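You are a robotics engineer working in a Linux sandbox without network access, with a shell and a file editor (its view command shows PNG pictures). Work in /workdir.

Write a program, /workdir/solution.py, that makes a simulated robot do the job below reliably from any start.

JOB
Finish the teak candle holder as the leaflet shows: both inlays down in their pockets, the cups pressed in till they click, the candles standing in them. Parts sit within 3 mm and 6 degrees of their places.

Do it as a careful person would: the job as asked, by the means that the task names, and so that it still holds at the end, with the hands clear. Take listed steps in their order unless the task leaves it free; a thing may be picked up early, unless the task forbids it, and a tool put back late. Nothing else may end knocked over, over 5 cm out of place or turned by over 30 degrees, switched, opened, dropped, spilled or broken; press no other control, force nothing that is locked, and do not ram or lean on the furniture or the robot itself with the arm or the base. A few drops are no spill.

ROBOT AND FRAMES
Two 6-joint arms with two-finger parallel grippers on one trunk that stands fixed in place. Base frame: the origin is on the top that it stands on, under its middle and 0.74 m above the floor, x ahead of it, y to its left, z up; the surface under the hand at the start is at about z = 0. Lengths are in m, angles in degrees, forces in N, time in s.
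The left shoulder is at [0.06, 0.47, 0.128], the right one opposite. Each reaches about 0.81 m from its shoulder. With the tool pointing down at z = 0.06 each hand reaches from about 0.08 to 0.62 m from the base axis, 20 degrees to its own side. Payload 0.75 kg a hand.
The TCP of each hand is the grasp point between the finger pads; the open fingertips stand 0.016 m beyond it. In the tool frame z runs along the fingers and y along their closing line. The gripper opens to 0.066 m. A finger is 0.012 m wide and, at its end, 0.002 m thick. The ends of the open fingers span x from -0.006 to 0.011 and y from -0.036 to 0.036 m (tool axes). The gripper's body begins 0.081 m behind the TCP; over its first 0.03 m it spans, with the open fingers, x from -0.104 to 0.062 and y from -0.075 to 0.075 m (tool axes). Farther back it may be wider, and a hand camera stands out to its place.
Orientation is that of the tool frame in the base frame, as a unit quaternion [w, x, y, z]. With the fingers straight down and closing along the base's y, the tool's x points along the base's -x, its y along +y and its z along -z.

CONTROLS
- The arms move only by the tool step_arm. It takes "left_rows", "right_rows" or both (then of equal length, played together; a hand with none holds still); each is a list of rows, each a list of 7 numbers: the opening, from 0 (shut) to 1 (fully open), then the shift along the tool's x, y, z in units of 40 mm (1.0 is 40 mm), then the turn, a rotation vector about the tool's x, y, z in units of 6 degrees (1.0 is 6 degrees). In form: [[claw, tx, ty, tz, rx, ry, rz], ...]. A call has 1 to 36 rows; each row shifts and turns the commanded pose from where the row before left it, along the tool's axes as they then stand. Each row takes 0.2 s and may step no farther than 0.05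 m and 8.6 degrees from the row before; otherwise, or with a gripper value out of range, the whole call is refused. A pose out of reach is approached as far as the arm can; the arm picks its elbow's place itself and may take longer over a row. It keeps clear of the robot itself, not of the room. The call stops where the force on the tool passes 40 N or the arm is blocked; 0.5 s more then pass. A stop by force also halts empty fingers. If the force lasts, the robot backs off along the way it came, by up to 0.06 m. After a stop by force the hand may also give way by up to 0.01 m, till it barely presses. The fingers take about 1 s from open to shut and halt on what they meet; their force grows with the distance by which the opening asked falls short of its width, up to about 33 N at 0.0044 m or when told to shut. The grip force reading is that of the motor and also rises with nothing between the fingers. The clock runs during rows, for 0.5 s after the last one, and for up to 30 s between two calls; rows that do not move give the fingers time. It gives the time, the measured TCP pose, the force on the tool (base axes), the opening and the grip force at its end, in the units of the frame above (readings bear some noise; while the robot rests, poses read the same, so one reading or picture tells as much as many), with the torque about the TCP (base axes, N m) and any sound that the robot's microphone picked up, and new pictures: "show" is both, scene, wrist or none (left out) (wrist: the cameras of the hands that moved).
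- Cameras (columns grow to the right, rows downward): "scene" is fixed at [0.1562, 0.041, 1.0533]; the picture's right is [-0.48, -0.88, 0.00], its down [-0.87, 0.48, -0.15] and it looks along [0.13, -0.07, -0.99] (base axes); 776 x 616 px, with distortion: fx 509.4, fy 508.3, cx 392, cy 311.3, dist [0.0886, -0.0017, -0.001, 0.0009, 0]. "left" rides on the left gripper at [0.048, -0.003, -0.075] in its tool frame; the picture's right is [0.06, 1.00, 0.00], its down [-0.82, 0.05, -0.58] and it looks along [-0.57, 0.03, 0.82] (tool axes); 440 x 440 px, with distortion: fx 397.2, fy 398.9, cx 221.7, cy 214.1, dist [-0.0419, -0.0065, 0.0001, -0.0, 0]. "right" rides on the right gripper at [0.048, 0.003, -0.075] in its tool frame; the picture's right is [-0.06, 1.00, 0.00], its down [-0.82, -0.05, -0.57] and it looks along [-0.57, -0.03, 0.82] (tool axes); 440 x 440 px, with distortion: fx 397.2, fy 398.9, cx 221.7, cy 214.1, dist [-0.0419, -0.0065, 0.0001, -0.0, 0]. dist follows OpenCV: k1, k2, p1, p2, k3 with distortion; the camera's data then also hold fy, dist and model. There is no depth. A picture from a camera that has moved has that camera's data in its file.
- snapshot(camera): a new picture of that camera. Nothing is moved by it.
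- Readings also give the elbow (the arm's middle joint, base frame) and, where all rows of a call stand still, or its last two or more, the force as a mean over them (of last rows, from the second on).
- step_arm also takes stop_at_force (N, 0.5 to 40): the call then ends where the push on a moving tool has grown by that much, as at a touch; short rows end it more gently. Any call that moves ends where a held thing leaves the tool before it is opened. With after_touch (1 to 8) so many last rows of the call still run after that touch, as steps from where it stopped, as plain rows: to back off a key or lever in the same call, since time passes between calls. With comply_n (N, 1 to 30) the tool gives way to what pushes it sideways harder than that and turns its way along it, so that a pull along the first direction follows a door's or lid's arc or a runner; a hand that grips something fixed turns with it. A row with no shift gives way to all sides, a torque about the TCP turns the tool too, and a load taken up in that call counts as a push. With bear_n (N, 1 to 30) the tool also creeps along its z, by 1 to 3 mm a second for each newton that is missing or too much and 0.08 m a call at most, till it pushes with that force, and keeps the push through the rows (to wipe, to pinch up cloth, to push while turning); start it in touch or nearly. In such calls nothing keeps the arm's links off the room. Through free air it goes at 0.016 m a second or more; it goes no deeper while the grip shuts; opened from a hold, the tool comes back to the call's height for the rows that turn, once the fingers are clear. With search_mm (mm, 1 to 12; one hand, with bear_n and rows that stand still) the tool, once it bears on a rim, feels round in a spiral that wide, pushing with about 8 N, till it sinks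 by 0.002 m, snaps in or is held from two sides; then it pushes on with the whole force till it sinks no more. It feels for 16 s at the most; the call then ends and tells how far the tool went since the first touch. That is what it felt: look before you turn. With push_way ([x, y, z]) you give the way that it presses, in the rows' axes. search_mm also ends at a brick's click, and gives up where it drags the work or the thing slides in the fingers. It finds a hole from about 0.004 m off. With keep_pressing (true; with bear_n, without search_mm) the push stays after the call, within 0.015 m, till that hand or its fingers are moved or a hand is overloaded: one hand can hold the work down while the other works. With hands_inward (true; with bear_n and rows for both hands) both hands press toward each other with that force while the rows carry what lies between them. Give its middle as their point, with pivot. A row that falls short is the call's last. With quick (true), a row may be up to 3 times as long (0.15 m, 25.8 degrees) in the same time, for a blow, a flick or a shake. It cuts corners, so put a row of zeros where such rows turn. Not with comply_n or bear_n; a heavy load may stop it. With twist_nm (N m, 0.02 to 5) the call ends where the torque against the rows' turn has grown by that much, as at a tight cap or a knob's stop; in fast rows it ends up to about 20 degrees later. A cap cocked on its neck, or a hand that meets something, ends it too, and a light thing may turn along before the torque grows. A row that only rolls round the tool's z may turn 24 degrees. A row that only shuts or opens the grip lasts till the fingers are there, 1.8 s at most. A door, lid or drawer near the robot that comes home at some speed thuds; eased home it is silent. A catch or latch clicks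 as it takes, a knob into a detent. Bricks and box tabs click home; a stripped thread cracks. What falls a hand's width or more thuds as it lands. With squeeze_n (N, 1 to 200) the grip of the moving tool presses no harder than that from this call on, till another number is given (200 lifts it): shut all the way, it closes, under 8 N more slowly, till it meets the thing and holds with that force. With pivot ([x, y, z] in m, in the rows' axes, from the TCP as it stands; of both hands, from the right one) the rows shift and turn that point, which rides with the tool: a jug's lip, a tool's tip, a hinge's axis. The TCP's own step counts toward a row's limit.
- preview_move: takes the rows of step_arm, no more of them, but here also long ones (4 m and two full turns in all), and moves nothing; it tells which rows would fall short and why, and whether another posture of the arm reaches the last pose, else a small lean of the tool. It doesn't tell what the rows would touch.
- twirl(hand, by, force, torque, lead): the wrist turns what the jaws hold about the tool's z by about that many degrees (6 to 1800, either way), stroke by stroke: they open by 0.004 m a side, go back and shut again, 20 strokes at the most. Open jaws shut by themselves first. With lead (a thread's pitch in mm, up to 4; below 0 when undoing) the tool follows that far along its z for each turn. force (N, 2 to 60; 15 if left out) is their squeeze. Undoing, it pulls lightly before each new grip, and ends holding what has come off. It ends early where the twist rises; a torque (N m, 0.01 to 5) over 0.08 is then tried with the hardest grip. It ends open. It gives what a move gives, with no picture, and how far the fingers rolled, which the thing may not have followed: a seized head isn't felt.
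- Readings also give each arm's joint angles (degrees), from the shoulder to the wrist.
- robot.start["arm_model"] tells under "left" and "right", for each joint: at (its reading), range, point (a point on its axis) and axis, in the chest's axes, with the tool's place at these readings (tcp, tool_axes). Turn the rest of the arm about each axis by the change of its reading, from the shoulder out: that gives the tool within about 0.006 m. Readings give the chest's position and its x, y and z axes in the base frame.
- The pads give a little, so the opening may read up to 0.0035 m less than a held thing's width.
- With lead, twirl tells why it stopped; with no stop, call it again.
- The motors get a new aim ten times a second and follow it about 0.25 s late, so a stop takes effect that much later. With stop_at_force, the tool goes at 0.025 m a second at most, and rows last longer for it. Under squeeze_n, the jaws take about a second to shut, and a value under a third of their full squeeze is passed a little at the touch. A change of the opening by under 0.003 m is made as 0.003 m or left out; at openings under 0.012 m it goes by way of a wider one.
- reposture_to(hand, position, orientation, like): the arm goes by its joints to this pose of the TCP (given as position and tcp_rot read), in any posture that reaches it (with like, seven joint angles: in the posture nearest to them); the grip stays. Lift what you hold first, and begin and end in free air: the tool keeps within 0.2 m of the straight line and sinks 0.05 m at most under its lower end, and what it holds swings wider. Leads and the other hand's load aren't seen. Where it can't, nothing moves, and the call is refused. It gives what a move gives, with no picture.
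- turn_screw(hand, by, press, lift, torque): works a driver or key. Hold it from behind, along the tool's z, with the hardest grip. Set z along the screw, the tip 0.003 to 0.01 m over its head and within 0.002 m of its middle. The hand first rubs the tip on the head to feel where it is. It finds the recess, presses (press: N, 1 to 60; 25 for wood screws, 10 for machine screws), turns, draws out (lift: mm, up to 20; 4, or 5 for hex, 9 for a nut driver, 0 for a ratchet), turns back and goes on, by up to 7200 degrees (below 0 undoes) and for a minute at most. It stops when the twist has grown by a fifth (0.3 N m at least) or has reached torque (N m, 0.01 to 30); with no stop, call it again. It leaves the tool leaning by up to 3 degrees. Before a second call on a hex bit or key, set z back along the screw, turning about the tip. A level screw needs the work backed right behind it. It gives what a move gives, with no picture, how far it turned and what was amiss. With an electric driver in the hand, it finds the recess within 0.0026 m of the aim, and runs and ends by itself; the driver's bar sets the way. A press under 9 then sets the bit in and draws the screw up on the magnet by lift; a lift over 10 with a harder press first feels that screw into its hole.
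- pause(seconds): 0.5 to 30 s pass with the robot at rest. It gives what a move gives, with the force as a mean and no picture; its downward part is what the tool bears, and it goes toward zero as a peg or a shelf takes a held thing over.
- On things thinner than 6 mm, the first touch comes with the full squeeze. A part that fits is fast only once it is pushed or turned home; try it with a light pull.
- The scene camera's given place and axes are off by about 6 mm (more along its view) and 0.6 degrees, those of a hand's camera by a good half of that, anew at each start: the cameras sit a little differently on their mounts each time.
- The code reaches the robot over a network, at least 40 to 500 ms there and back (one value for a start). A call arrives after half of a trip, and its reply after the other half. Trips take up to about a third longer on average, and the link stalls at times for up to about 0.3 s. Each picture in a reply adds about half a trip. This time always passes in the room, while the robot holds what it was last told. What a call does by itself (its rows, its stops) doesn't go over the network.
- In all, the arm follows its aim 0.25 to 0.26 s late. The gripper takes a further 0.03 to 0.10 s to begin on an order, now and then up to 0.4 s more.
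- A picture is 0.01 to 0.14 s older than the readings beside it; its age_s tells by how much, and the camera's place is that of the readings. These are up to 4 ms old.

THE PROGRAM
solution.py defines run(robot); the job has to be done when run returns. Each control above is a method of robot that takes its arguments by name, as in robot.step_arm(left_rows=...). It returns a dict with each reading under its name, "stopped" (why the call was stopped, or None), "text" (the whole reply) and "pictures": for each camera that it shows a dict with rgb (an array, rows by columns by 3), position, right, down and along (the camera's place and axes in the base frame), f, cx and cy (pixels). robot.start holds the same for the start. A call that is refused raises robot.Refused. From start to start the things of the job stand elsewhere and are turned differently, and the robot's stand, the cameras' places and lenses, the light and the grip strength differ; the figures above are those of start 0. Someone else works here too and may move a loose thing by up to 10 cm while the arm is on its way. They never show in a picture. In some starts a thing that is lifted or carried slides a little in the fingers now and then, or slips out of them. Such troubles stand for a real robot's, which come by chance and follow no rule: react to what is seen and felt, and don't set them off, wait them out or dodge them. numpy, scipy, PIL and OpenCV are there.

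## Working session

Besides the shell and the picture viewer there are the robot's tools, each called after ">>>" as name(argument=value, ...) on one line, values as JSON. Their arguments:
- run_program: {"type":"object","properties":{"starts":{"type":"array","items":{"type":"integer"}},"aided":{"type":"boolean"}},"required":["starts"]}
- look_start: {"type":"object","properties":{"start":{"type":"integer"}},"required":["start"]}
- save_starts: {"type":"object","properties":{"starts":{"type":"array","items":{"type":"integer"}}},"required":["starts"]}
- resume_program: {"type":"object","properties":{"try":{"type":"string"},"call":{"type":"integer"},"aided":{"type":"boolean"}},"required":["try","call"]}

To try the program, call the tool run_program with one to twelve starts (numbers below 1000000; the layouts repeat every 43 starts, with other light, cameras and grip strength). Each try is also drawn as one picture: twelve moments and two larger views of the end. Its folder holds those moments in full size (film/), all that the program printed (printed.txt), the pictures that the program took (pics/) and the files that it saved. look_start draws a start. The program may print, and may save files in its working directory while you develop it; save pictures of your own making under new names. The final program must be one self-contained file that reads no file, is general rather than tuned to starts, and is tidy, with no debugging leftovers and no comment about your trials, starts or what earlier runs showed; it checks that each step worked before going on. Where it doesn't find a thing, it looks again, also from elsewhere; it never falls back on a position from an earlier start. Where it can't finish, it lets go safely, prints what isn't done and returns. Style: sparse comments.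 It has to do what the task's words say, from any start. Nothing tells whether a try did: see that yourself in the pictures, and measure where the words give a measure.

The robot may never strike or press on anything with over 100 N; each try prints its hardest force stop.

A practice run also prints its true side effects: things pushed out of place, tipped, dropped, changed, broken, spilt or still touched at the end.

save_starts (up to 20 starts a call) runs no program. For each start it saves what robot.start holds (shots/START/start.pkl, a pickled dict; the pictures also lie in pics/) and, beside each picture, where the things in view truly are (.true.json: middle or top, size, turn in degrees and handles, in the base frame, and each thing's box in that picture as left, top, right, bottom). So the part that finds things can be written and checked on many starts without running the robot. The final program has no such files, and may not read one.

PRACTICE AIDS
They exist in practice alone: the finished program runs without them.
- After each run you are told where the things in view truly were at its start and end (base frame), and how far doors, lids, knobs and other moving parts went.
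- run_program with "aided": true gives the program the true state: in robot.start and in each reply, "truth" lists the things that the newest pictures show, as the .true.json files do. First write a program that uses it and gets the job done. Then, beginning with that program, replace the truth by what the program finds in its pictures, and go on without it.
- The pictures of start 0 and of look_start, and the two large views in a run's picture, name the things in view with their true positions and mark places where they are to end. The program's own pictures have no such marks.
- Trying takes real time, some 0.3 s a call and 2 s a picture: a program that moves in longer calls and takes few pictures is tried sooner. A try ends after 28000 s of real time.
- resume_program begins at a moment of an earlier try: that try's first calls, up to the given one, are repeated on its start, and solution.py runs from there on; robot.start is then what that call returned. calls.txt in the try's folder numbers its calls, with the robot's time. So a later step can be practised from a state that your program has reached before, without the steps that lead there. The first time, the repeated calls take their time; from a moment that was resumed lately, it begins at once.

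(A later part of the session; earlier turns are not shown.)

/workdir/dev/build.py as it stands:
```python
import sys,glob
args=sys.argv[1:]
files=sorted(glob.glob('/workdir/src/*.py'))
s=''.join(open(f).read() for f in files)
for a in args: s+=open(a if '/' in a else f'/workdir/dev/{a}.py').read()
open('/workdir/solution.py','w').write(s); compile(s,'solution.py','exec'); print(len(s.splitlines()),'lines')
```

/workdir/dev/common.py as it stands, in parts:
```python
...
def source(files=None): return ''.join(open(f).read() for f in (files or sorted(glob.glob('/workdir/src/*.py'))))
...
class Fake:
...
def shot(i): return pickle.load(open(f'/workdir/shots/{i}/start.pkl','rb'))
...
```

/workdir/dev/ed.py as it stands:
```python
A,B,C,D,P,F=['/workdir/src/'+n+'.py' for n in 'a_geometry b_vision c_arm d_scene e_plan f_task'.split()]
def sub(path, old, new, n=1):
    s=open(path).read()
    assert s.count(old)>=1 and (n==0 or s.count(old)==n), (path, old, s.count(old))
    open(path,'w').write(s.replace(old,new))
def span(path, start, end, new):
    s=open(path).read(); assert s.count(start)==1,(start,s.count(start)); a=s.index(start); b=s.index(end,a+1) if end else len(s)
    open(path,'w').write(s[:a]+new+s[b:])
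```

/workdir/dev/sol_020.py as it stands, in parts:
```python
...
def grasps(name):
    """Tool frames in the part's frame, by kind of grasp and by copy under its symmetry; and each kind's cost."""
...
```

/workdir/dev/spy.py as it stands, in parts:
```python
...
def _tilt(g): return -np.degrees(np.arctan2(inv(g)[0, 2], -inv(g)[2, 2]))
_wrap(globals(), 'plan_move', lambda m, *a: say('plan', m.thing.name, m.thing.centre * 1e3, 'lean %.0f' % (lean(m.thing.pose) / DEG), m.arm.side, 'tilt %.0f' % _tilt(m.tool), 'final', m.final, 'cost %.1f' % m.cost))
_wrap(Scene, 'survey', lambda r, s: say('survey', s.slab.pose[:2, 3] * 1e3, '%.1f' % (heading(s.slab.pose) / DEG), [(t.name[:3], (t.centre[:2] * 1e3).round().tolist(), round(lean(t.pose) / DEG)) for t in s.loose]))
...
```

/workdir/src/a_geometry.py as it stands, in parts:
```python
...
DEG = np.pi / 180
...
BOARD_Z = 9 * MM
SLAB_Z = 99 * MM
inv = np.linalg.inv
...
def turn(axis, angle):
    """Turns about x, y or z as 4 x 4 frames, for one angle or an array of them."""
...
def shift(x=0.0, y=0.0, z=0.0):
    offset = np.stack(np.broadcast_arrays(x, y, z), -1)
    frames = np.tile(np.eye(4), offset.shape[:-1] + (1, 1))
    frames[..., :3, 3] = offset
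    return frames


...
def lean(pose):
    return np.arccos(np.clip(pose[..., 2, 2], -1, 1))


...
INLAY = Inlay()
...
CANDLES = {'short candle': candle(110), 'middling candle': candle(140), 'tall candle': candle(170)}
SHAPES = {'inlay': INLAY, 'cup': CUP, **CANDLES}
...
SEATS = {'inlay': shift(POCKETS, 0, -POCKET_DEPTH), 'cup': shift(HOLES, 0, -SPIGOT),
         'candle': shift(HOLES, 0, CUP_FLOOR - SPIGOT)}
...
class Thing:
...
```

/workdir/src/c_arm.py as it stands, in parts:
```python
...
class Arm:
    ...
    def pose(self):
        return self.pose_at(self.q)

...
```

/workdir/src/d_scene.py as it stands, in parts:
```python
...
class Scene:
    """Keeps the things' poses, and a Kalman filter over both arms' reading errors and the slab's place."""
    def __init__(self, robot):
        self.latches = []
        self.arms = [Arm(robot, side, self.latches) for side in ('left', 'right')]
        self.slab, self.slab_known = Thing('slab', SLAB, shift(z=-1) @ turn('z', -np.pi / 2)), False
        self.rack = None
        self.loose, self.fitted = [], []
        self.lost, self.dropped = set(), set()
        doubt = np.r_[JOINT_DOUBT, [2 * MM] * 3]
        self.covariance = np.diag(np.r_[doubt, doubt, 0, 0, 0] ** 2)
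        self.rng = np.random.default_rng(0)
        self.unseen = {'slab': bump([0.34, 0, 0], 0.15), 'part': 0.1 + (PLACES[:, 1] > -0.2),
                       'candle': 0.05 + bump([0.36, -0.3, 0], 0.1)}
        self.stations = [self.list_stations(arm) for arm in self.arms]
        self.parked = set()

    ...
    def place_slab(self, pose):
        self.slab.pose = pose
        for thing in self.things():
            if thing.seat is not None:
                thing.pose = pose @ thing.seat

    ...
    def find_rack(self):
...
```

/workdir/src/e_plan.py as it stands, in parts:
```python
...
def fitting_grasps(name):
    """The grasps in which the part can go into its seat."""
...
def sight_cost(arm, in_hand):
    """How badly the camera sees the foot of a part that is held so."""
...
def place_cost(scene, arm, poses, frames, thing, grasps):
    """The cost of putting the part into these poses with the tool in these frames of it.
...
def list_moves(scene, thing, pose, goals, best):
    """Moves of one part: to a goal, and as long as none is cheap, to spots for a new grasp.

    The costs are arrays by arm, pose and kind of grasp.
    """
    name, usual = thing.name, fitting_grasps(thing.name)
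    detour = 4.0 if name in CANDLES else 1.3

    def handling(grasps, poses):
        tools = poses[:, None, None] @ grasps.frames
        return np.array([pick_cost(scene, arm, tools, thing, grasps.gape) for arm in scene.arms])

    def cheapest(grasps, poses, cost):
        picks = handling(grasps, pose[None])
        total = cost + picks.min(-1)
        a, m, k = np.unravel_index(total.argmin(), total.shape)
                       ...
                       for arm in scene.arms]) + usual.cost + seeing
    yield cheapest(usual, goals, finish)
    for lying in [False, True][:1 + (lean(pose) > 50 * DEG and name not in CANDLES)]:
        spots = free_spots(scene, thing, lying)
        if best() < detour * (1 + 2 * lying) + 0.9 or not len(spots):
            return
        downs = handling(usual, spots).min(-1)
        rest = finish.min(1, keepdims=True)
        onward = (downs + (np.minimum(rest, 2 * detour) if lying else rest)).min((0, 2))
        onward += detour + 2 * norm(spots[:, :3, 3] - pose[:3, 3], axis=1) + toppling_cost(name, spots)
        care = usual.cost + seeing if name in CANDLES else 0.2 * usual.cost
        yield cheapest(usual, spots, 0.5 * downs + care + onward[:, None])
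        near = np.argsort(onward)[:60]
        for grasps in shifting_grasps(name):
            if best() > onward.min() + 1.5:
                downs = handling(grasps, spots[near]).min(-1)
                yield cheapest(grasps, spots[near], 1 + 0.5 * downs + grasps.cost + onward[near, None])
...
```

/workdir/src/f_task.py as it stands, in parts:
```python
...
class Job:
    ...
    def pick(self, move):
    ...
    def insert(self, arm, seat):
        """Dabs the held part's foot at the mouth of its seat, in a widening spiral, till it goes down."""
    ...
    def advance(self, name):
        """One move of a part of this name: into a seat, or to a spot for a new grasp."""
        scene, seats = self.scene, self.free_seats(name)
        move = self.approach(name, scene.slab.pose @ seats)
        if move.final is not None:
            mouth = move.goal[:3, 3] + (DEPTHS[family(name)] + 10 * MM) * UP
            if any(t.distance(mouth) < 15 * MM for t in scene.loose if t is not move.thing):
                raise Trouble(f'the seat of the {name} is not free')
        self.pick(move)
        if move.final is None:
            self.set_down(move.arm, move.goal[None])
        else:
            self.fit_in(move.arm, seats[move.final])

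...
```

```bash
cd /workdir && cat dev/common.py dev/truthlib.py | head -80; cat > dev/t_223.py <<'EOF'
import sys; sys.path.insert(0,'dev')
from common import *
exec(source()); exec(open('dev/truthlib.py').read())
np.set_printoptions(precision=2,suppress=True,linewidth=200)
sc=Scene(Fake(shot(223)))
def T(n,x,y,yaw=0): return Thing(n,SHAPES[n],shift(x,y,BOARD_Z)@turn('z',yaw*DEG))
sc.loose=[T('cup',.313,.182),T('cup',.469,.06),T('cup',.45,.337),T('short candle',.372,-.283),T('middling candle',.372,-.348),T('tall candle',.373,-.218)]
sc.find_rack()
inl=T('inlay',.393,.277,-67+90); sc.loose.append(inl)
for dx,dy,yaw in [(0,0,-89),(-.003,0,-89),(.003,0,-89),(0,.004,-90),(-.006,0,-90)]:
    sc.place_slab(shift(.448+dx,-.189+dy,SLAB_Z)@turn('z',yaw*DEG))
    f=Thing('inlay',INLAY,sc.slab.pose@SEATS['inlay'][0]); sc.fitted=[f]
    goals=sc.slab.pose@SEATS['inlay'][1:]
    usual=fitting_grasps('inlay')
    seeing = np.array([sight_cost(arm, inv(usual.frames[:, 0])) for arm in sc.arms])[:, None]
    finish = np.array([place_cost(sc, arm, goals[:, None, None], usual.frames, inl, usual).min(-1) for arm in sc.arms])
    print(np.minimum(finish[:,0],99)); print('see',np.minimum(seeing[:,0],99))
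    for m in list_moves(sc,inl,inl.pose,goals,lambda:250): print('  ',m.arm.side,'%.2f'%m.cost,m.goal[:3,3],m.final,m.grasps.width)
EOF
python3 dev/t_223.py
```

```text
import sys,glob,pickle,json,os
import numpy as np, cv2
np.set_printoptions(precision=2,suppress=True,linewidth=200)
def source(files=None): return ''.join(open(f).read() for f in (files or sorted(glob.glob('/workdir/src/*.py'))))
def load(run):
    if not os.path.isdir(str(run)): run=sorted(glob.glob(f'/workdir/runs/{run}*'))[0]
    L=pickle.load(open(run+'/log.pkl','rb'))
    for n,k,r in L:
        for p in r['pictures'].values(): p['rgb']=cv2.imdecode(p['rgb'],cv2.IMREAD_COLOR)
    return L
class Fake:
    class Refused(Exception): pass
    def __init__(s,start): s.start=start
def shot(i): return pickle.load(open(f'/workdir/shots/{i}/start.pkl','rb'))
def truth(i):
    T={}
    for j in (i,i+43):
      if j==i or len(T)<11 and j<60:
        for c in ('scene','left','right'):
            for t in json.load(open(f'/workdir/shots/{j}/pics/000_{c}.true.json'))['things']:
                if not any(k[0]==t['name'] and np.abs(np.subtract(k[1],t['centre'])).max()<.004 for k in T): T[(t['name'],tuple(t['centre']))]=t
    return list(T.values())

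def true_things(T):
    out=[]
    for t in T:
        c=np.array(t['centre']); n=t['name']; y=t['yaw']*DEG
        if n=='teak slab': out.append(Thing('slab',SLAB,shift(c[0],c[1],SLAB_Z)@turn('z',y)))
        elif 'board' in n: out.append(Thing('rack',RACK,shift(c[0],c[1],.033)@turn('z',y)@shift(.27)))
        elif 'leaflet' in n: pass
        else:
            name={'butterfly inlay':'inlay','brass candle cup':'cup'}.get(n,n); sh=SHAPES[name]
            th=Thing(name,sh,shift(*c)@turn('z',y)@turn('y',t['tilt']*DEG)@shift(*-sh.middle)); th.tilt=t['tilt']; out.append(th)
    return out
[[99.   99.   99.   99.   99.   99.   99.   99.   99.   99.   99.   99.   99.   99.   99.   99.   99.   99.   99.   99.   99.   99.   99.  ]
 [ 1.71  1.21  0.9   0.6   0.41  0.39  0.39  0.49  0.7   1.1   1.22  1.27  1.14  0.93  0.68  0.39  0.31  0.36  0.42  0.48  1.14  1.26  1.6 ]]
see [[0.   0.   0.   0.59 2.73 4.55 4.17 2.18 0.   0.   0.   0.   0.   0.   0.   0.   0.   0.   0.   0.2  0.6  1.02 1.44]
 [0.   0.   0.   1.31 3.54 5.57 3.9  1.66 0.   0.   0.   0.   0.   0.   0.   0.   0.   0.   0.   0.36 0.77 1.19 1.62]]
   left 1000.12 [ 0.45 -0.24  0.09] 0 0.047
   left 2.65 [0.35 0.08 0.01] None 0.047
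   left 1008.48 [0.35 0.08 0.01] None 0.047
   left 3.57 [0.35 0.08 0.01] None 0.014
   left 1503.46 [0.35 0.08 0.01] None 0.023
[[99.   99.   99.   99.   99.   99.   99.   99.   99.   99.   99.   99.   99.   99.   99.   99.   99.   99.   99.   99.   99.   99.   99.  ]
 [ 3.1   1.21  0.9   0.6   0.41  0.39  0.39  0.59  0.94  1.36  1.5   5.12  3.02  1.21  0.94  0.62  0.31  0.36  0.42  0.48  1.14  1.26  1.64]]
see [[0.   0.   0.   0.59 2.73 4.55 4.17 2.18 0.   0.   0.   0.   0.   0.   0.   0.   0.   0.   0.   0.2  0.6  1.02 1.44]
 [0.   0.   0.   1.31 3.54 5.57 3.9  1.66 0.   0.   0.   0.   0.   0.   0.   0.   0.   0.   0.   0.36 0.77 1.19 1.62]]
   left 1000.12 [ 0.45 -0.24  0.09] 0 0.047
   left 2.78 [0.35 0.08 0.01] None 0.047
   left 1008.59 [0.39 0.08 0.01] None 0.047
   left 3.68 [0.39 0.08 0.01] None 0.014
   left 1503.57 [0.39 0.08 0.01] None 0.023
[[99.   99.   99.   99.   99.   99.   99.   99.   99.   99.   99.   99.   99.   99.   99.   99.   99.   99.   99.   99.   99.   99.   99.  ]
 [ 1.56  1.21  0.9   0.6   0.41  0.39  0.39  0.48  0.46  0.83  0.94  0.97  0.84  0.65  0.41  0.26  0.31  0.36  0.42  0.48  1.14  1.26  1.6 ]]
see [[0.   0.   0.   0.59 2.73 4.55 4.17 2.18 0.   0.   0.   0.   0.   0.   0.   0.   0.   0.   0.   0.2  0.6  1.02 1.44]
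 [0.   0.   0.   1.31 3.54 5.57 3.9  1.66 0.   0.   0.   0.   0.   0.   0.   0.   0.   0.   0.   0.36 0.77 1.19 1.62]]
   left 1000.12 [ 0.45 -0.24  0.09] 0 0.047
   left 2.52 [0.35 0.08 0.01] None 0.047
   left 1008.35 [0.35 0.08 0.01] None 0.047
   left 3.44 [0.35 0.08 0.01] None 0.014
   left 1503.33 [0.35 0.08 0.01] None 0.023
[[99.   99.   99.   99.   99.   99.   99.   99.   99.   99.   99.   99.   99.   99.   99.   99.   99.   99.   99.   99.   99.   99.   99.  ]
 [ 1.58  1.22  0.9   0.61  0.41  0.39  0.39  0.76  1.04  1.34  1.26  1.26  1.23  1.12  0.95  0.72  0.47  0.36  0.42  0.48  1.14  1.26  1.6 ]]
see [[0.   0.   0.   0.59 2.73 4.55 4.17 2.18 0.   0.   0.   0.   0.   0.   0.   0.   0.   0.   0.   0.2  0.6  1.02 1.44]
 [0.   0.   0.   1.31 3.54 5.57 3.9  1.66 0.   0.   0.   0.   0.   0.   0.   0.   0.   0.   0.   0.36 0.77 1.19 1.62]]
   left 1000.12 [ 0.45 -0.23  0.09] 0 0.047
   left 2.94 [0.35 0.08 0.01] None 0.047
   left 1008.74 [0.39 0.08 0.01] None 0.047
   left 3.84 [0.39 0.08 0.01] None 0.014
   left 1503.73 [0.39 0.08 0.01] None 0.023
[[99.   99.   99.   99.   99.   99.   99.   99.   99.   99.   99.   99.   99.   99.   99.   99.   99.   99.   99.   99.   99.   99.   99.  ]
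 [ 4.04  1.28  0.9   0.61  0.41  0.39  0.49  0.92  1.28  1.72  7.98 99.   10.78  5.63  1.3   0.97  0.64  0.41  0.42  0.48  1.14  1.27  1.79]]
see [[0.   0.   0.   0.59 2.73 4.55 4.17 2.18 0.   0.   0.   0.   0.   0.   0.   0.   0.   0.   0.   0.2  0.6  1.02 1.44]
 [0.   0.   0.   1.31 3.54 5.57 3.9  1.66 0.   0.   0.   0.   0.   0.   0.   0.   0.   0.   0.   0.36 0.77 1.19 1.62]]
   left 1000.12 [ 0.44 -0.24  0.09] 0 0.047
   left 3.08 [0.35 0.12 0.01] None 0.047
   left 1008.91 [0.39 0.08 0.01] None 0.047
   left 3.97 [0.35 0.12 0.01] None 0.014
   left 1503.87 [0.35 0.12 0.01] None 0.023
```

```bash
cd /workdir && sed -i "s|^inl=T('inlay',.393,.277,-67+90); sc.loose.append(inl)|inl=Thing('inlay',INLAY,shift(.393,.277,.021)@turn('z',-67*DEG)@turn('y',np.pi/2)@shift(*-INLAY.middle)); sc.loose.append(inl)|; s|^    print(np.minimum(finish.*|    print('best finish %.2f'%(finish+usual.cost+seeing).min())|; s|(-.006,0,-90)\]|(-.006,0,-90),(-.009,0,-90),(-.012,0,-90)]|; s|m.final,m.grasps.width)|m.final,m.grasps.width,'lean %.0f'%(lean(m.goal)/DEG))|" dev/t_223.py && python3 dev/t_223.py | grep -v " 1[0-9][0-9][0-9]\."; ls runs/028_start223/pics | sed -n 1,40p | tr '\n' ' '
```

```text
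best finish 0.71
   left 3.45 [0.35 0.08 0.01] None 0.047 lean 0
   left 8.64 [0.35 0.08 0.01] None 0.047 lean 0
   left 503.76 [0.35 0.08 0.01] None 0.023 lean 0
   left 4.92 [0.34 0.25 0.02] None 0.047 lean 90
   left 5.39 [0.34 0.24 0.02] None 0.047 lean 90
   left 5.53 [0.34 0.25 0.02] None 0.023 lean 90
best finish 0.82
   left 3.58 [0.35 0.08 0.01] None 0.047 lean 0
   left 8.75 [0.39 0.08 0.01] None 0.047 lean 0
   left 503.88 [0.39 0.08 0.01] None 0.023 lean 0
   left 4.92 [0.34 0.25 0.02] None 0.047 lean 90
   left 5.39 [0.34 0.24 0.02] None 0.047 lean 90
   left 5.53 [0.34 0.25 0.02] None 0.023 lean 90
best finish 0.59
   left 3.33 [0.35 0.08 0.01] None 0.047 lean 0
   left 8.52 [0.35 0.08 0.01] None 0.047 lean 0
   left 503.64 [0.35 0.08 0.01] None 0.023 lean 0
   left 4.92 [0.34 0.25 0.02] None 0.047 lean 90
   left 5.39 [0.34 0.24 0.02] None 0.047 lean 90
   left 5.53 [0.34 0.25 0.02] None 0.023 lean 90
best finish 0.98
   left 3.74 [0.35 0.08 0.01] None 0.047 lean 0
   left 8.91 [0.39 0.08 0.01] None 0.047 lean 0
   left 504.04 [0.39 0.08 0.01] None 0.023 lean 0
   left 4.92 [0.34 0.25 0.02] None 0.047 lean 90
   left 5.39 [0.34 0.24 0.02] None 0.047 lean 90
   left 5.53 [0.34 0.25 0.02] None 0.023 lean 90
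best finish 1.15
   left 3.85 [0.35 0.12 0.01] None 0.047 lean 0
   left 9.08 [0.39 0.08 0.01] None 0.047 lean 0
   left 504.17 [0.35 0.12 0.01] None 0.023 lean 0
   left 4.92 [0.34 0.25 0.02] None 0.047 lean 90
   left 5.39 [0.34 0.24 0.02] None 0.047 lean 90
   left 5.53 [0.34 0.25 0.02] None 0.023 lean 90
best finish 1.35
   left 4.05 [0.35 0.12 0.01] None 0.047 lean 0
   left 9.30 [0.39 0.08 0.01] None 0.047 lean 0
   left 504.38 [0.35 0.12 0.01] None 0.023 lean 0
   left 4.92 [0.34 0.25 0.02] None 0.047 lean 90
   left 5.39 [0.34 0.24 0.02] None 0.047 lean 90
   left 5.53 [0.34 0.25 0.02] None 0.023 lean 90
best finish 1.54
   left 4.24 [0.35 0.12 0.01] None 0.047 lean 0
   left 9.50 [0.39 0.08 0.01] None 0.047 lean 0
   left 504.57 [0.35 0.12 0.01] None 0.023 lean 0
   left 4.92 [0.34 0.25 0.02] None 0.047 lean 90
   left 5.39 [0.34 0.24 0.02] None 0.047 lean 90
   left 5.53 [0.34 0.25 0.02] None 0.023 lean 90
000_left.json 000_left.png 000_right.json 000_right.png 000_scene.json 000_scene.png 003_right.json 003_right.png 004_right.json 004_right.png 006_right.json 006_right.png 007_right.json 007_right.png 009_right.json 009_right.png 010_right.json 010_right.png 012_right.json 012_right.png 013_right.json 013_right.png 017_left.json 017_left.png 018_left.json 018_left.png 020_left.json 020_left.png 022_left.json 022_left.png 024_left.json 024_left.png 026_left.json 026_left.png 029_right.json 029_right.png 031_right.json 031_right.png 032_right.json 032_right.png 
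```

```bash
cd /workdir && python3 - <<'EOF'
import sys; sys.path.insert(0,'dev')
from ed import *
sub(P,"np.minimum(rest, 2 * detour) if lying","np.minimum(rest, rest.min() + 2 * detour) if lying")
sub(P,"    detour = 4.0 if name in CANDLES else 1.3\n","    detour = (4.0 if name in CANDLES else 1.3) * max(1, scene.regrasps)\n")
sub(D,"        self.lost, self.dropped = set(), set()\n","        self.lost, self.dropped = set(), set()\n        self.regrasps = 0\n")
sub(F,"""        self.pick(move)
        if move.final is None:
""","""        self.pick(move)
        scene.regrasps = scene.regrasps + 1 if move.final is None else 0
        if move.final is None:
""")
s=open('dev/spy.py').read()
s=s.replace("'final', m.final, 'cost %.1f' % m.cost))","'final', m.final, 'cost %.1f' % m.cost, '' if m.final is not None else '-> %s lean %.0f' % (m.goal[:2, 3] * 1e3, lean(m.goal) / DEG)))")
open('dev/spy.py','w').write(s)
EOF
python3 dev/t_223.py | grep -v " 1[0-9][0-9][0-9]\." | head -8; python3 dev/build.py spy shim
```

```text
best finish 0.71
   left 3.45 [0.35 0.08 0.01] None 0.047 lean 0
   left 8.64 [0.35 0.08 0.01] None 0.047 lean 0
   left 503.76 [0.35 0.08 0.01] None 0.023 lean 0
   left 5.58 [0.23 0.13 0.02] None 0.047 lean 90
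   left 5.90 [0.23 0.13 0.02] None 0.047 lean 90
   left 6.20 [0.23 0.13 0.02] None 0.023 lean 90
best finish 0.82
2024 lines
```

>>> run_program(starts=[223,227,228,229,230,231,232,233,234,235,236,237], aided=false)

```text
start 223: the program ran to its end; ended at 661 s after 203 calls; force stops 0; side effects: none; picture: runs/030_start223/film.png
truly, at the start (base frame, m): teak slab middle [0.448, -0.19, 0.054], turned -89.0 degrees; butterfly inlay middle [0.225, 0.114, 0.021], turned 23.0 degrees; butterfly inlay middle [0.321, 0.423, 0.012], turned 85.0 degrees; short candle middle [0.372, -0.283, 0.064], turned -90.0 degrees; middling candle middle [0.372, -0.348, 0.079], turned -90.0 degrees; tall candle middle [0.373, -0.218, 0.094], turned -90.0 degrees; brass candle cup middle [0.313, 0.182, 0.028], turned -134.0 degrees; brass candle cup middle [0.469, 0.06, 0.028], turned 95.0 degrees; candle work board middle [0.374, -0.013, 0.017], turned -90.0 degrees; candle holder leaflet middle [0.662, -0.015, 0.133], turned -90.0 degrees
truly, at the end (base frame, m): teak slab middle [0.448, -0.19, 0.054], turned -89.0 degrees; butterfly inlay middle [0.447, -0.142, 0.099], turned 91.0 degrees; butterfly inlay middle [0.449, -0.237, 0.099], turned 91.0 degrees; short candle middle [0.446, -0.095, 0.142], turned 42.0 degrees; middling candle middle [0.447, -0.19, 0.157], turned -83.0 degrees; tall candle middle [0.449, -0.284, 0.172], turned -97.0 degrees; brass candle cup middle [0.45, -0.285, 0.1], turned -78.0 degrees; brass candle cup middle [0.446, -0.095, 0.1], turned 23.0 degrees; brass candle cup middle [0.448, -0.19, 0.1], turned 67.0 degrees
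Setback: the inlay is not where it was
The candle holder is finished.
wall 1045 cpu 177 pics 114

start 227: the program ran to its end; ended at 475 s after 183 calls; force stops 0; side effects: none; picture: runs/030_start227/film.png
truly, at the start (base frame, m): teak slab middle [0.232, -0.127, 0.054], turned -56.0 degrees; butterfly inlay middle [0.231, 0.164, 0.021], turned 91.0 degrees; butterfly inlay middle [0.194, 0.226, 0.019], turned 28.0 degrees; short candle middle [0.372, -0.285, 0.064], turned -90.0 degrees; middling candle middle [0.372, -0.35, 0.079], turned -90.0 degrees; tall candle middle [0.372, -0.22, 0.094], turned -90.0 degrees; brass candle cup middle [0.334, 0.206, 0.028], turned -179.0 degrees; brass candle cup middle [0.449, 0.206, 0.028], turned 172.0 degrees; brass candle cup middle [0.428, 0.137, 0.028], turned 27.0 degrees; candle work board middle [0.372, -0.015, 0.017], turned -90.0 degrees; candle holder leaflet middle [0.665, 0.076, 0.133], turned -89.0 degrees
truly, at the end (base frame, m): teak slab middle [0.232, -0.126, 0.054], turned -56.0 degrees; butterfly inlay middle [0.205, -0.087, 0.099], turned 124.0 degrees; butterfly inlay middle [0.259, -0.165, 0.099], turned 124.0 degrees; short candle middle [0.179, -0.047, 0.142], turned -117.0 degrees; middling candle middle [0.232, -0.126, 0.157], turned -44.0 degrees; tall candle middle [0.285, -0.205, 0.172], turned -78.0 degrees; brass candle cup middle [0.285, -0.205, 0.1], turned 105.0 degrees; brass candle cup middle [0.232, -0.126, 0.1], turned 104.0 degrees; brass candle cup middle [0.179, -0.047, 0.1], turned 2.0 degrees
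The candle holder is finished.
wall 843 cpu 118 pics 95

start 228: the program ran to its end; ended at 454 s after 172 calls; force stops 0; side effects: none; picture: runs/030_start228/film.png
truly, at the start (base frame, m): teak slab middle [0.349, -0.047, 0.054], turned -89.0 degrees; butterfly inlay middle [0.439, 0.268, 0.021], turned -15.0 degrees; butterfly inlay middle [0.202, 0.243, 0.021], turned -97.0 degrees; short candle middle [0.374, -0.317, 0.064], turned -89.0 degrees; middling candle middle [0.376, -0.382, 0.079], turned -89.0 degrees; tall candle middle [0.373, -0.252, 0.094], turned -89.0 degrees; brass candle cup middle [0.458, -0.056, 0.028], turned 85.0 degrees; brass candle cup middle [0.454, 0.091, 0.028], turned 35.0 degrees; brass candle cup middle [0.332, 0.261, 0.028], turned 59.0 degrees; candle work board middle [0.369, -0.047, 0.017], turned -89.0 degrees; candle holder leaflet middle [0.662, -0.027, 0.133], turned -90.0 degrees
truly, at the end (base frame, m): teak slab middle [0.349, -0.047, 0.054], turned -89.0 degrees; butterfly inlay middle [0.347, 0.0, 0.099], turned -89.0 degrees; butterfly inlay middle [0.35, -0.095, 0.099], turned 91.0 degrees; short candle middle [0.347, 0.048, 0.142], turned -146.0 degrees; middling candle middle [0.348, -0.047, 0.157], turned -57.0 degrees; tall candle middle [0.351, -0.143, 0.172], turned -74.0 degrees; brass candle cup middle [0.351, -0.142, 0.1], turned 138.0 degrees; brass candle cup middle [0.349, -0.047, 0.1], turned 110.0 degrees; brass candle cup middle [0.347, 0.048, 0.1], turned 31.0 degrees
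The candle holder is finished.
wall 778 cpu 95 pics 90

start 229: the program ran to its end; ended at 547 s after 175 calls; force stops 0; side effects: none; picture: runs/030_start229/film.png
truly, at the start (base frame, m): teak slab middle [0.35, 0.062, 0.054], turned -165.0 degrees; butterfly inlay middle [0.388, 0.427, 0.02], turned 20.0 degrees; butterfly inlay middle [0.215, 0.275, 0.021], turned -115.0 degrees; short candle middle [0.367, -0.26, 0.064], turned -90.0 degrees; middling candle middle [0.367, -0.325, 0.079], turned -90.0 degrees; tall candle middle [0.367, -0.195, 0.094], turned -90.0 degrees; brass candle cup middle [0.344, 0.252, 0.028], turned 135.0 degrees; brass candle cup middle [0.447, 0.196, 0.028], turned 176.0 degrees; brass candle cup middle [0.413, 0.35, 0.028], turned -70.0 degrees
truly, at the end (base frame, m): teak slab middle [0.35, 0.062, 0.054], turned -165.0 degrees; butterfly inlay middle [0.396, 0.074, 0.099], turned -165.0 degrees; butterfly inlay middle [0.304, 0.05, 0.099], turned 15.0 degrees; short candle middle [0.442, 0.087, 0.142], turned -48.0 degrees; middling candle middle [0.35, 0.062, 0.157], turned 139.0 degrees; tall candle middle [0.258, 0.038, 0.172], turned 169.0 degrees; brass candle cup middle [0.35, 0.062, 0.1], turned 119.0 degrees; brass candle cup middle [0.442, 0.086, 0.1], turned 151.0 degrees; brass candle cup middle [0.258, 0.038, 0.1], turned -106.0 degrees
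The candle holder is finished.
wall 921 cpu 116 pics 95

start 230: the program ran to its end; ended at 559 s after 203 calls; force stops 0; side effects: none; picture: runs/030_start230/film.png
truly, at the start (base frame, m): teak slab middle [0.457, -0.198, 0.054], turned -89.0 degrees; butterfly inlay middle [0.314, 0.26, 0.021], turned 30.0 degrees; short candle middle [0.372, -0.285, 0.064], turned -90.0 degrees; middling candle middle [0.372, -0.35, 0.079], turned -90.0 degrees; tall candle middle [0.372, -0.22, 0.094], turned -90.0 degrees; brass candle cup middle [0.289, 0.098, 0.028], turned -46.0 degrees; brass candle cup middle [0.471, 0.052, 0.028], turned -28.0 degrees; brass candle cup middle [0.337, 0.376, 0.028], turned -120.0 degrees; candle work board middle [0.372, -0.015, 0.017], turned -90.0 degrees; candle holder leaflet middle [0.666, -0.056, 0.133], turned -91.0 degrees
truly, at the end (base frame, m): teak slab middle [0.457, -0.198, 0.054], turned -89.0 degrees; butterfly inlay middle [0.457, -0.15, 0.099], turned -89.0 degrees; butterfly inlay middle [0.458, -0.245, 0.099], turned -89.0 degrees; short candle middle [0.455, -0.103, 0.142], turned -146.0 degrees; middling candle middle [0.457, -0.197, 0.157], turned -76.0 degrees; tall candle middle [0.459, -0.293, 0.172], turned -95.0 degrees; brass candle cup middle [0.459, -0.293, 0.1], turned -88.0 degrees; brass candle cup middle [0.455, -0.103, 0.1], turned -95.0 degrees; brass candle cup middle [0.457, -0.198, 0.1], turned 175.0 degrees
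Setback: the cup is not where it was
The candle holder is finished.
wall 994 cpu 155 pics 109

start 231: the program ran to its end; ended at 505 s after 186 calls; force stops 0; side effects: none; picture: runs/030_start231/film.png
truly, at the start (base frame, m): teak slab middle [0.328, -0.051, 0.054], turned -91.0 degrees; butterfly inlay middle [0.396, 0.346, 0.021], turned 12.0 degrees; butterfly inlay middle [0.238, 0.332, 0.021], turned 149.0 degrees; short candle middle [0.343, -0.321, 0.064], turned -91.0 degrees; middling candle middle [0.341, -0.386, 0.079], turned -91.0 degrees; tall candle middle [0.344, -0.256, 0.094], turned -91.0 degrees; brass candle cup middle [0.431, 0.269, 0.028], turned -11.0 degrees; brass candle cup middle [0.457, 0.043, 0.028], turned 40.0 degrees; brass candle cup middle [0.411, -0.032, 0.028], turned -83.0 degrees; candle work board middle [0.348, -0.051, 0.017], turned -91.0 degrees; candle holder leaflet middle [0.642, 0.032, 0.133], turned -90.0 degrees
truly, at the end (base frame, m): teak slab middle [0.329, -0.051, 0.054], turned -91.0 degrees; butterfly inlay middle [0.328, -0.098, 0.099], turned 89.0 degrees; butterfly inlay middle [0.33, -0.004, 0.099], turned 89.0 degrees; short candle middle [0.331, 0.044, 0.142], turned -154.0 degrees; middling candle middle [0.329, -0.051, 0.157], turned -61.0 degrees; tall candle middle [0.326, -0.146, 0.172], turned -87.0 degrees; brass candle cup middle [0.331, 0.044, 0.1], turned -58.0 degrees; brass candle cup middle [0.329, -0.051, 0.1], turned 80.0 degrees; brass candle cup middle [0.326, -0.146, 0.1], turned 2.0 degrees
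The candle holder is finished.
wall 883 cpu 123 pics 104

start 232: the program ran to its end; ended at 535 s after 198 calls; force stops 0; side effects: none; picture: runs/030_start232/film.png
truly, at the start (base frame, m): teak slab middle [0.369, -0.035, 0.054], turned -57.0 degrees; butterfly inlay middle [0.452, 0.338, 0.021], turned 155.0 degrees; butterfly inlay middle [0.299, 0.348, 0.021], turned 85.0 degrees; short candle middle [0.359, -0.267, 0.064], turned -91.0 degrees; middling candle middle [0.358, -0.332, 0.079], turned -91.0 degrees; tall candle middle [0.361, -0.202, 0.094], turned -91.0 degrees; brass candle cup middle [0.222, 0.222, 0.028], turned 33.0 degrees; brass candle cup middle [0.255, 0.156, 0.028], turned -7.0 degrees; brass candle cup middle [0.175, 0.13, 0.017], turned -79.0 degrees; candle work board middle [0.365, 0.003, 0.017], turned -91.0 degrees; candle holder leaflet middle [0.662, -0.033, 0.133], turned -92.0 degrees
truly, at the end (base frame, m): teak slab middle [0.368, -0.033, 0.054], turned -57.0 degrees; butterfly inlay middle [0.342, 0.006, 0.099], turned 123.0 degrees; butterfly inlay middle [0.394, -0.073, 0.099], turned 123.0 degrees; short candle middle [0.316, 0.047, 0.142], turned 102.0 degrees; middling candle middle [0.367, -0.034, 0.157], turned 134.0 degrees; tall candle middle [0.42, -0.113, 0.172], turned 103.0 degrees; brass candle cup middle [0.316, 0.046, 0.1], turned 27.0 degrees; brass candle cup middle [0.368, -0.033, 0.1], turned 160.0 degrees; brass candle cup middle [0.419, -0.113, 0.1], turned 145.0 degrees
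Setback: the right arm was stopped: stopped in row 5 (right hand): the held thing left the tool; the commanded pose is now the measured one
The candle holder is finished.
wall 915 cpu 122 pics 103

start 233: the program ran to its end; ended at 462 s after 165 calls; force stops 0; side effects: none; picture: runs/030_start233/film.png
truly, at the start (base frame, m): teak slab middle [0.202, 0.155, 0.054], turned -177.0 degrees; butterfly inlay middle [0.228, -0.064, 0.021], turned -76.0 degrees; butterfly inlay middle [0.258, 0.395, 0.021], turned -141.0 degrees; short candle middle [0.37, -0.227, 0.064], turned -89.0 degrees; middling candle middle [0.37, -0.292, 0.079], turned -89.0 degrees; tall candle middle [0.369, -0.162, 0.094], turned -89.0 degrees; brass candle cup middle [0.398, 0.279, 0.028], turned 147.0 degrees; brass candle cup middle [0.479, 0.28, 0.028], turned 30.0 degrees; brass candle cup middle [0.453, 0.075, 0.028], turned 9.0 degrees; candle work board middle [0.367, 0.043, 0.017], turned -89.0 degrees
truly, at the end (base frame, m): teak slab middle [0.202, 0.155, 0.054], turned -176.0 degrees; butterfly inlay middle [0.154, 0.153, 0.099], turned 4.0 degrees; butterfly inlay middle [0.249, 0.159, 0.099], turned 4.0 degrees; short candle middle [0.297, 0.162, 0.142], turned -49.0 degrees; middling candle middle [0.202, 0.155, 0.157], turned -170.0 degrees; tall candle middle [0.107, 0.15, 0.172], turned -170.0 degrees; brass candle cup middle [0.202, 0.155, 0.1], turned 109.0 degrees; brass candle cup middle [0.107, 0.149, 0.1], turned 46.0 degrees; brass candle cup middle [0.297, 0.162, 0.1], turned -111.0 degrees
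The candle holder is finished.
wall 799 cpu 89 pics 88

start 234: the program ran to its end; ended at 719 s after 249 calls; force stops 0; side effects: none; picture: runs/030_start234/film.png
truly, at the start (base frame, m): teak slab middle [0.387, -0.147, 0.054], turned 179.0 degrees; butterfly inlay middle [0.483, 0.273, 0.021], turned 57.0 degrees; butterfly inlay middle [0.304, 0.214, 0.021], turned 79.0 degrees; short candle middle [0.36, -0.297, 0.064], turned -92.0 degrees; middling candle middle [0.358, -0.362, 0.079], turned -92.0 degrees; tall candle middle [0.362, -0.232, 0.094], turned -92.0 degrees; brass candle cup middle [0.369, 0.29, 0.028], turned 140.0 degrees; brass candle cup middle [0.457, 0.348, 0.028], turned -66.0 degrees; brass candle cup middle [0.478, 0.149, 0.028], turned -36.0 degrees; candle work board middle [0.368, -0.028, 0.017], turned -92.0 degrees; candle holder leaflet middle [0.662, -0.015, 0.133], turned -90.0 degrees
truly, at the end (base frame, m): teak slab middle [0.387, -0.147, 0.054], turned 179.0 degrees; butterfly inlay middle [0.339, -0.146, 0.099], turned -1.0 degrees; short candle middle [0.291, -0.145, 0.142], turned -56.0 degrees; tall candle middle [0.481, -0.149, 0.172], turned 108.0 degrees; brass candle cup middle [0.482, -0.148, 0.1], turned -80.0 degrees; brass candle cup middle [0.292, -0.145, 0.1], turned -25.0 degrees
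The candle holder is finished.
wall 1136 cpu 187 pics 132

start 235: the program ran to its end; ended at 592 s after 208 calls; force stops 0; side effects: none; picture: runs/030_start235/film.png
truly, at the start (base frame, m): teak slab middle [0.45, 0.023, 0.054], turned 80.0 degrees; butterfly inlay middle [0.193, 0.162, 0.019], turned 93.0 degrees; butterfly inlay middle [0.206, 0.287, 0.021], turned 18.0 degrees; short candle middle [0.372, -0.335, 0.064], turned -90.0 degrees; middling candle middle [0.372, -0.4, 0.079], turned -90.0 degrees; tall candle middle [0.372, -0.27, 0.094], turned -90.0 degrees; brass candle cup middle [0.343, 0.106, 0.028], turned -166.0 degrees; brass candle cup middle [0.382, 0.377, 0.017], turned 14.0 degrees; brass candle cup middle [0.43, 0.226, 0.028], turned 115.0 degrees; candle work board middle [0.372, -0.065, 0.017], turned -90.0 degrees; candle holder leaflet middle [0.658, -0.03, 0.133], turned -90.0 degrees
truly, at the end (base frame, m): teak slab middle [0.45, 0.023, 0.054], turned 80.0 degrees; butterfly inlay middle [0.442, -0.024, 0.099], turned 80.0 degrees; butterfly inlay middle [0.458, 0.07, 0.099], turned -100.0 degrees; short candle middle [0.466, 0.117, 0.142], turned 0.0 degrees; middling candle middle [0.449, 0.023, 0.157], turned 40.0 degrees; tall candle middle [0.434, -0.071, 0.172], turned -114.0 degrees; brass candle cup middle [0.466, 0.117, 0.1], turned 167.0 degrees; brass candle cup middle [0.434, -0.07, 0.1], turned -164.0 degrees; brass candle cup middle [0.45, 0.023, 0.1], turned 106.0 degrees
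Setback: no clear way for the right arm
The candle holder is finished.
wall 934 cpu 121 pics 111

start 236: the program ran to its end; ended at 454 s after 170 calls; force stops 0; side effects: none; picture: runs/030_start236/film.png
truly, at the start (base frame, m): teak slab middle [0.331, -0.095, 0.054], turned -7.0 degrees; butterfly inlay middle [0.37, 0.041, 0.021], turned -178.0 degrees; butterfly inlay middle [0.19, 0.277, 0.019], turned -48.0 degrees; short candle middle [0.361, -0.306, 0.064], turned -91.0 degrees; middling candle middle [0.36, -0.371, 0.079], turned -91.0 degrees; tall candle middle [0.362, -0.241, 0.094], turned -91.0 degrees; brass candle cup middle [0.438, 0.06, 0.028], turned 12.0 degrees; brass candle cup middle [0.473, 0.218, 0.028], turned 55.0 degrees; brass candle cup middle [0.436, 0.159, 0.028], turned -81.0 degrees; candle work board middle [0.365, -0.036, 0.017], turned -91.0 degrees; candle holder leaflet middle [0.662, -0.015, 0.133], turned -90.0 degrees
truly, at the end (base frame, m): teak slab middle [0.331, -0.095, 0.054], turned -7.0 degrees; butterfly inlay middle [0.284, -0.09, 0.099], turned 173.0 degrees; butterfly inlay middle [0.379, -0.101, 0.099], turned -6.0 degrees; short candle middle [0.237, -0.084, 0.142], turned -57.0 degrees; middling candle middle [0.331, -0.095, 0.157], turned -58.0 degrees; tall candle middle [0.426, -0.106, 0.172], turned 125.0 degrees; brass candle cup middle [0.426, -0.106, 0.1], turned 54.0 degrees; brass candle cup middle [0.331, -0.095, 0.1], turned 4.0 degrees; brass candle cup middle [0.237, -0.084, 0.1], turned -102.0 degrees
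The candle holder is finished.
wall 817 cpu 106 pics 90

start 237: the program ran to its end; ended at 457 s after 175 calls; force stops 0; side effects: none; picture: runs/030_start237/film.png
truly, at the start (base frame, m): teak slab middle [0.311, 0.029, 0.054], turned 167.0 degrees; butterfly inlay middle [0.336, -0.085, 0.021], turned 153.0 degrees; butterfly inlay middle [0.23, 0.33, 0.021], turned 109.0 degrees; short candle middle [0.356, -0.282, 0.064], turned -90.0 degrees; middling candle middle [0.355, -0.347, 0.079], turned -90.0 degrees; tall candle middle [0.356, -0.217, 0.094], turned -90.0 degrees; brass candle cup middle [0.32, 0.237, 0.028], turned -47.0 degrees; brass candle cup middle [0.339, 0.385, 0.028], turned -169.0 degrees; brass candle cup middle [0.43, 0.186, 0.028], turned 15.0 degrees; candle work board middle [0.358, -0.012, 0.017], turned -90.0 degrees; candle holder leaflet middle [0.664, 0.03, 0.133], turned -91.0 degrees
truly, at the end (base frame, m): teak slab middle [0.311, 0.029, 0.054], turned 167.0 degrees; butterfly inlay middle [0.357, 0.018, 0.099], turned 167.0 degrees; butterfly inlay middle [0.265, 0.04, 0.099], turned 167.0 degrees; short candle middle [0.219, 0.051, 0.142], turned -47.0 degrees; middling candle middle [0.311, 0.029, 0.157], turned 139.0 degrees; tall candle middle [0.404, 0.008, 0.172], turned -11.0 degrees; brass candle cup middle [0.311, 0.029, 0.1], turned -73.0 degrees; brass candle cup middle [0.404, 0.008, 0.1], turned 11.0 degrees; brass candle cup middle [0.219, 0.051, 0.1], turned -52.0 degrees
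The candle holder is finished.
wall 791 cpu 92 pics 91
```

View /workdir/runs/030_start234/film.png

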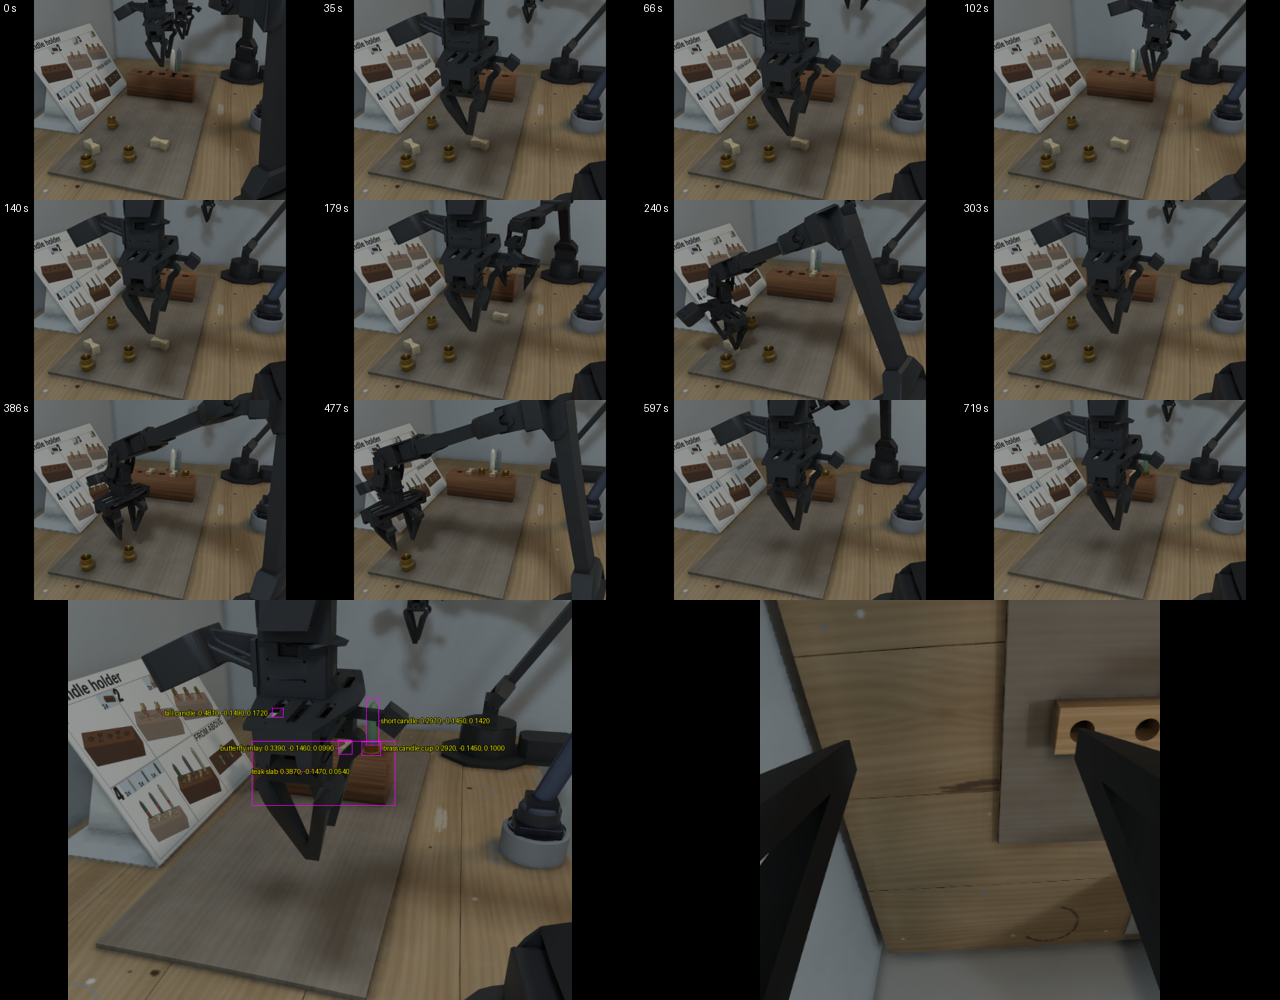

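```bash
cd /workdir; grep -E "plan|survey|TROUBLE|lose" runs/030_start223/spy.txt | cut -c1-260 | head -14; echo; grep -E "plan|TROUBLE|FITTED" runs/030_start234/spy.txt | cut -c1-150 | awk 'NR>0' | tail -24; echo; grep -B3 -A4 TROUBLE runs/030_start235/spy.txt | cut -c1-150
```

```text
 15 survey [ 452.3 -186.1] -89.9 [('sho', [379.0, -283.0], 3), ('mid', [374.0, -352.0], 1), ('tal', [382.0, -229.0], 2), ('cup', [476.0, 64.0], 0), ('cup', [309.0, 188.0], 1), ('inl', [322.0, 431.0], 87), ('inl', [231.0, 118.0], 4), ('cup', [462.0, 339.0], 1)]
 16 plan inlay [231.  118.   22.3] lean 4 right tilt -15 final 0 cost 0.9 
 18 plan inlay [214.7 122.9  17.4] lean 1 right tilt -15 final 0 cost 1.3 
 32 plan inlay [324.9 430.   10.3] lean 89 left tilt 50 final None cost 5.3 -> [235. 160.] lean 0
 34 lose inlay [324.9 430.   10.3]
 34 TROUBLE inspect the inlay is not where it was
 36 plan inlay [322.4 427.3  10.3] lean 90 left tilt 50 final None cost 5.4 -> [235. 160.] lean 0
 37 plan inlay [322.8 427.3  10.8] lean 90 left tilt 50 final None cost 5.3 -> [235. 160.] lean 0
 38 plan inlay [319.  426.8   7.8] lean 90 left tilt -35 final None cost 6.3 -> [235. 160.] lean 0
 51 plan inlay [235. 160.  21.] lean 0 right tilt 30 final 0 cost 2.4 
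 53 plan inlay [234.3 159.3  16.5] lean 1 right tilt 30 final 0 cost 2.4 
 73 plan cup [475.9  64.1  25.8] lean 0 right tilt 30 final 0 cost 1.5 
 74 plan cup [469.1  63.2  27.5] lean 0 right tilt 30 final 0 cost 1.3 
 91 plan cup [302.9 189.2  25.5] lean 1 right tilt 40 final 1 cost 2.0 

 68 plan inlay [320.9   4.1  21.1] lean 1 right tilt 0 final 0 cost 0.2 
 83 FITTED inlay t 297.4
 83 plan cup [479.6 145.6  25.8] lean 1 left tilt 35 final 0 cost 1.6 
 85 plan cup [480.3 145.4  27.5] lean 0 left tilt 35 final 0 cost 1.6 
115 FITTED cup t 365.8
115 plan cup [370.9 284.8  27.1] lean 0 left tilt 0 final None cost 1.9 -> [235.  40.] lean 0
116 plan cup [372.5 286.5  27.3] lean 1 left tilt 0 final None cost 1.9 -> [235.  40.] lean 0
129 plan cup [235.   40.   27.5] lean 0 right tilt 0 final 0 cost 0.0 
131 plan cup [238.1  42.4  27.9] lean 0 right tilt 0 final 0 cost 0.1 
149 FITTED cup t 456.1
149 plan cup [459.1 344.4  27.5] lean 1 left tilt 0 final None cost 2.2 -> [275.  40.] lean 0
151 plan cup [461.  345.4  27.9] lean 0 left tilt 0 final None cost 2.2 -> [275.  40.] lean 0
166 plan cup [275.   40.   27.5] lean 0 right tilt 5 final 0 cost 0.2 
168 plan cup [279.3  42.3  27.6] lean 0 right tilt 5 final 0 cost 0.2 
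188 FITTED cup t 550.4
191 plan tall candle [ 363.4 -235.    95.2] lean 0 right tilt -60 final 0 cost 2.7 
192 plan tall candle [ 365.2 -234.9   95. ] lean 1 right tilt -60 final 0 cost 2.7 
207 FITTED tall candle t 612.5
207 plan middling candle [ 359.6 -363.8   78.4] lean 0 right tilt 0 final 0 cost 0.0 
208 plan middling candle [ 360.6 -363.1   77.1] lean 0 right tilt 0 final 0 cost 0.0 
226 FITTED middling candle t 660.6
226 plan short candle [ 361.7 -297.    60.2] lean 1 right tilt 0 final 0 cost 0.0 
227 plan short candle [ 363.6 -300.    59.6] lean 1 right tilt 0 final 0 cost 0.0 
247 FITTED short candle t 708.1

131 plan short candle [ 378.3 -332.8   60.7] lean 0 right tilt -60 final 0 cost 4.9 
132 inspect short candle [ 378.9 -331.8   63.9] lean 0
137 picked open 20.3 F 31.1 off [-3.5  0.   1.6  0.3 -0.8 -0.2]
137 TROUBLE insert no clear way for the right arm
140   see 0.79 0.84/514 h 59.0 tip [-55.2   0.   28. ] -59.0
141   see 0.77 0.83/472 h 37.1 tip [-55.2   0.   28. ] -59.0
142   peck [-0.7 -0.4 27.6  0.1  0.6 -0.2]  Fz 3.3
145   low [-1.  -0.5  3.   0.2  0.2  0.1]  Fz 3.5
```

```bash
cd /workdir && cat > dev/lastpics.py <<'EOF'
import sys,glob,cv2,numpy as np
ims=[]
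for r in sys.argv[2:]:
    fs=sorted(glob.glob(f'/workdir/runs/{r}/pics/*.png'))[-int(sys.argv[1]):]
    for f in fs:
        im=cv2.resize(cv2.imread(f),(330,330))[::-1,::-1].copy(); cv2.putText(im,r[-3:]+' '+f.split('/')[-1][:-4],(4,16),0,.5,(0,255,255),1); ims.append(im)
while len(ims)%4: ims.append(np.zeros_like(ims[0]))
cv2.imwrite('/workdir/pics/z.png',np.vstack([np.hstack(ims[i:i+4]) for i in range(0,len(ims),4)]))
EOF
python3 dev/lastpics.py 4 030_start234
```

```text
(no output)
```

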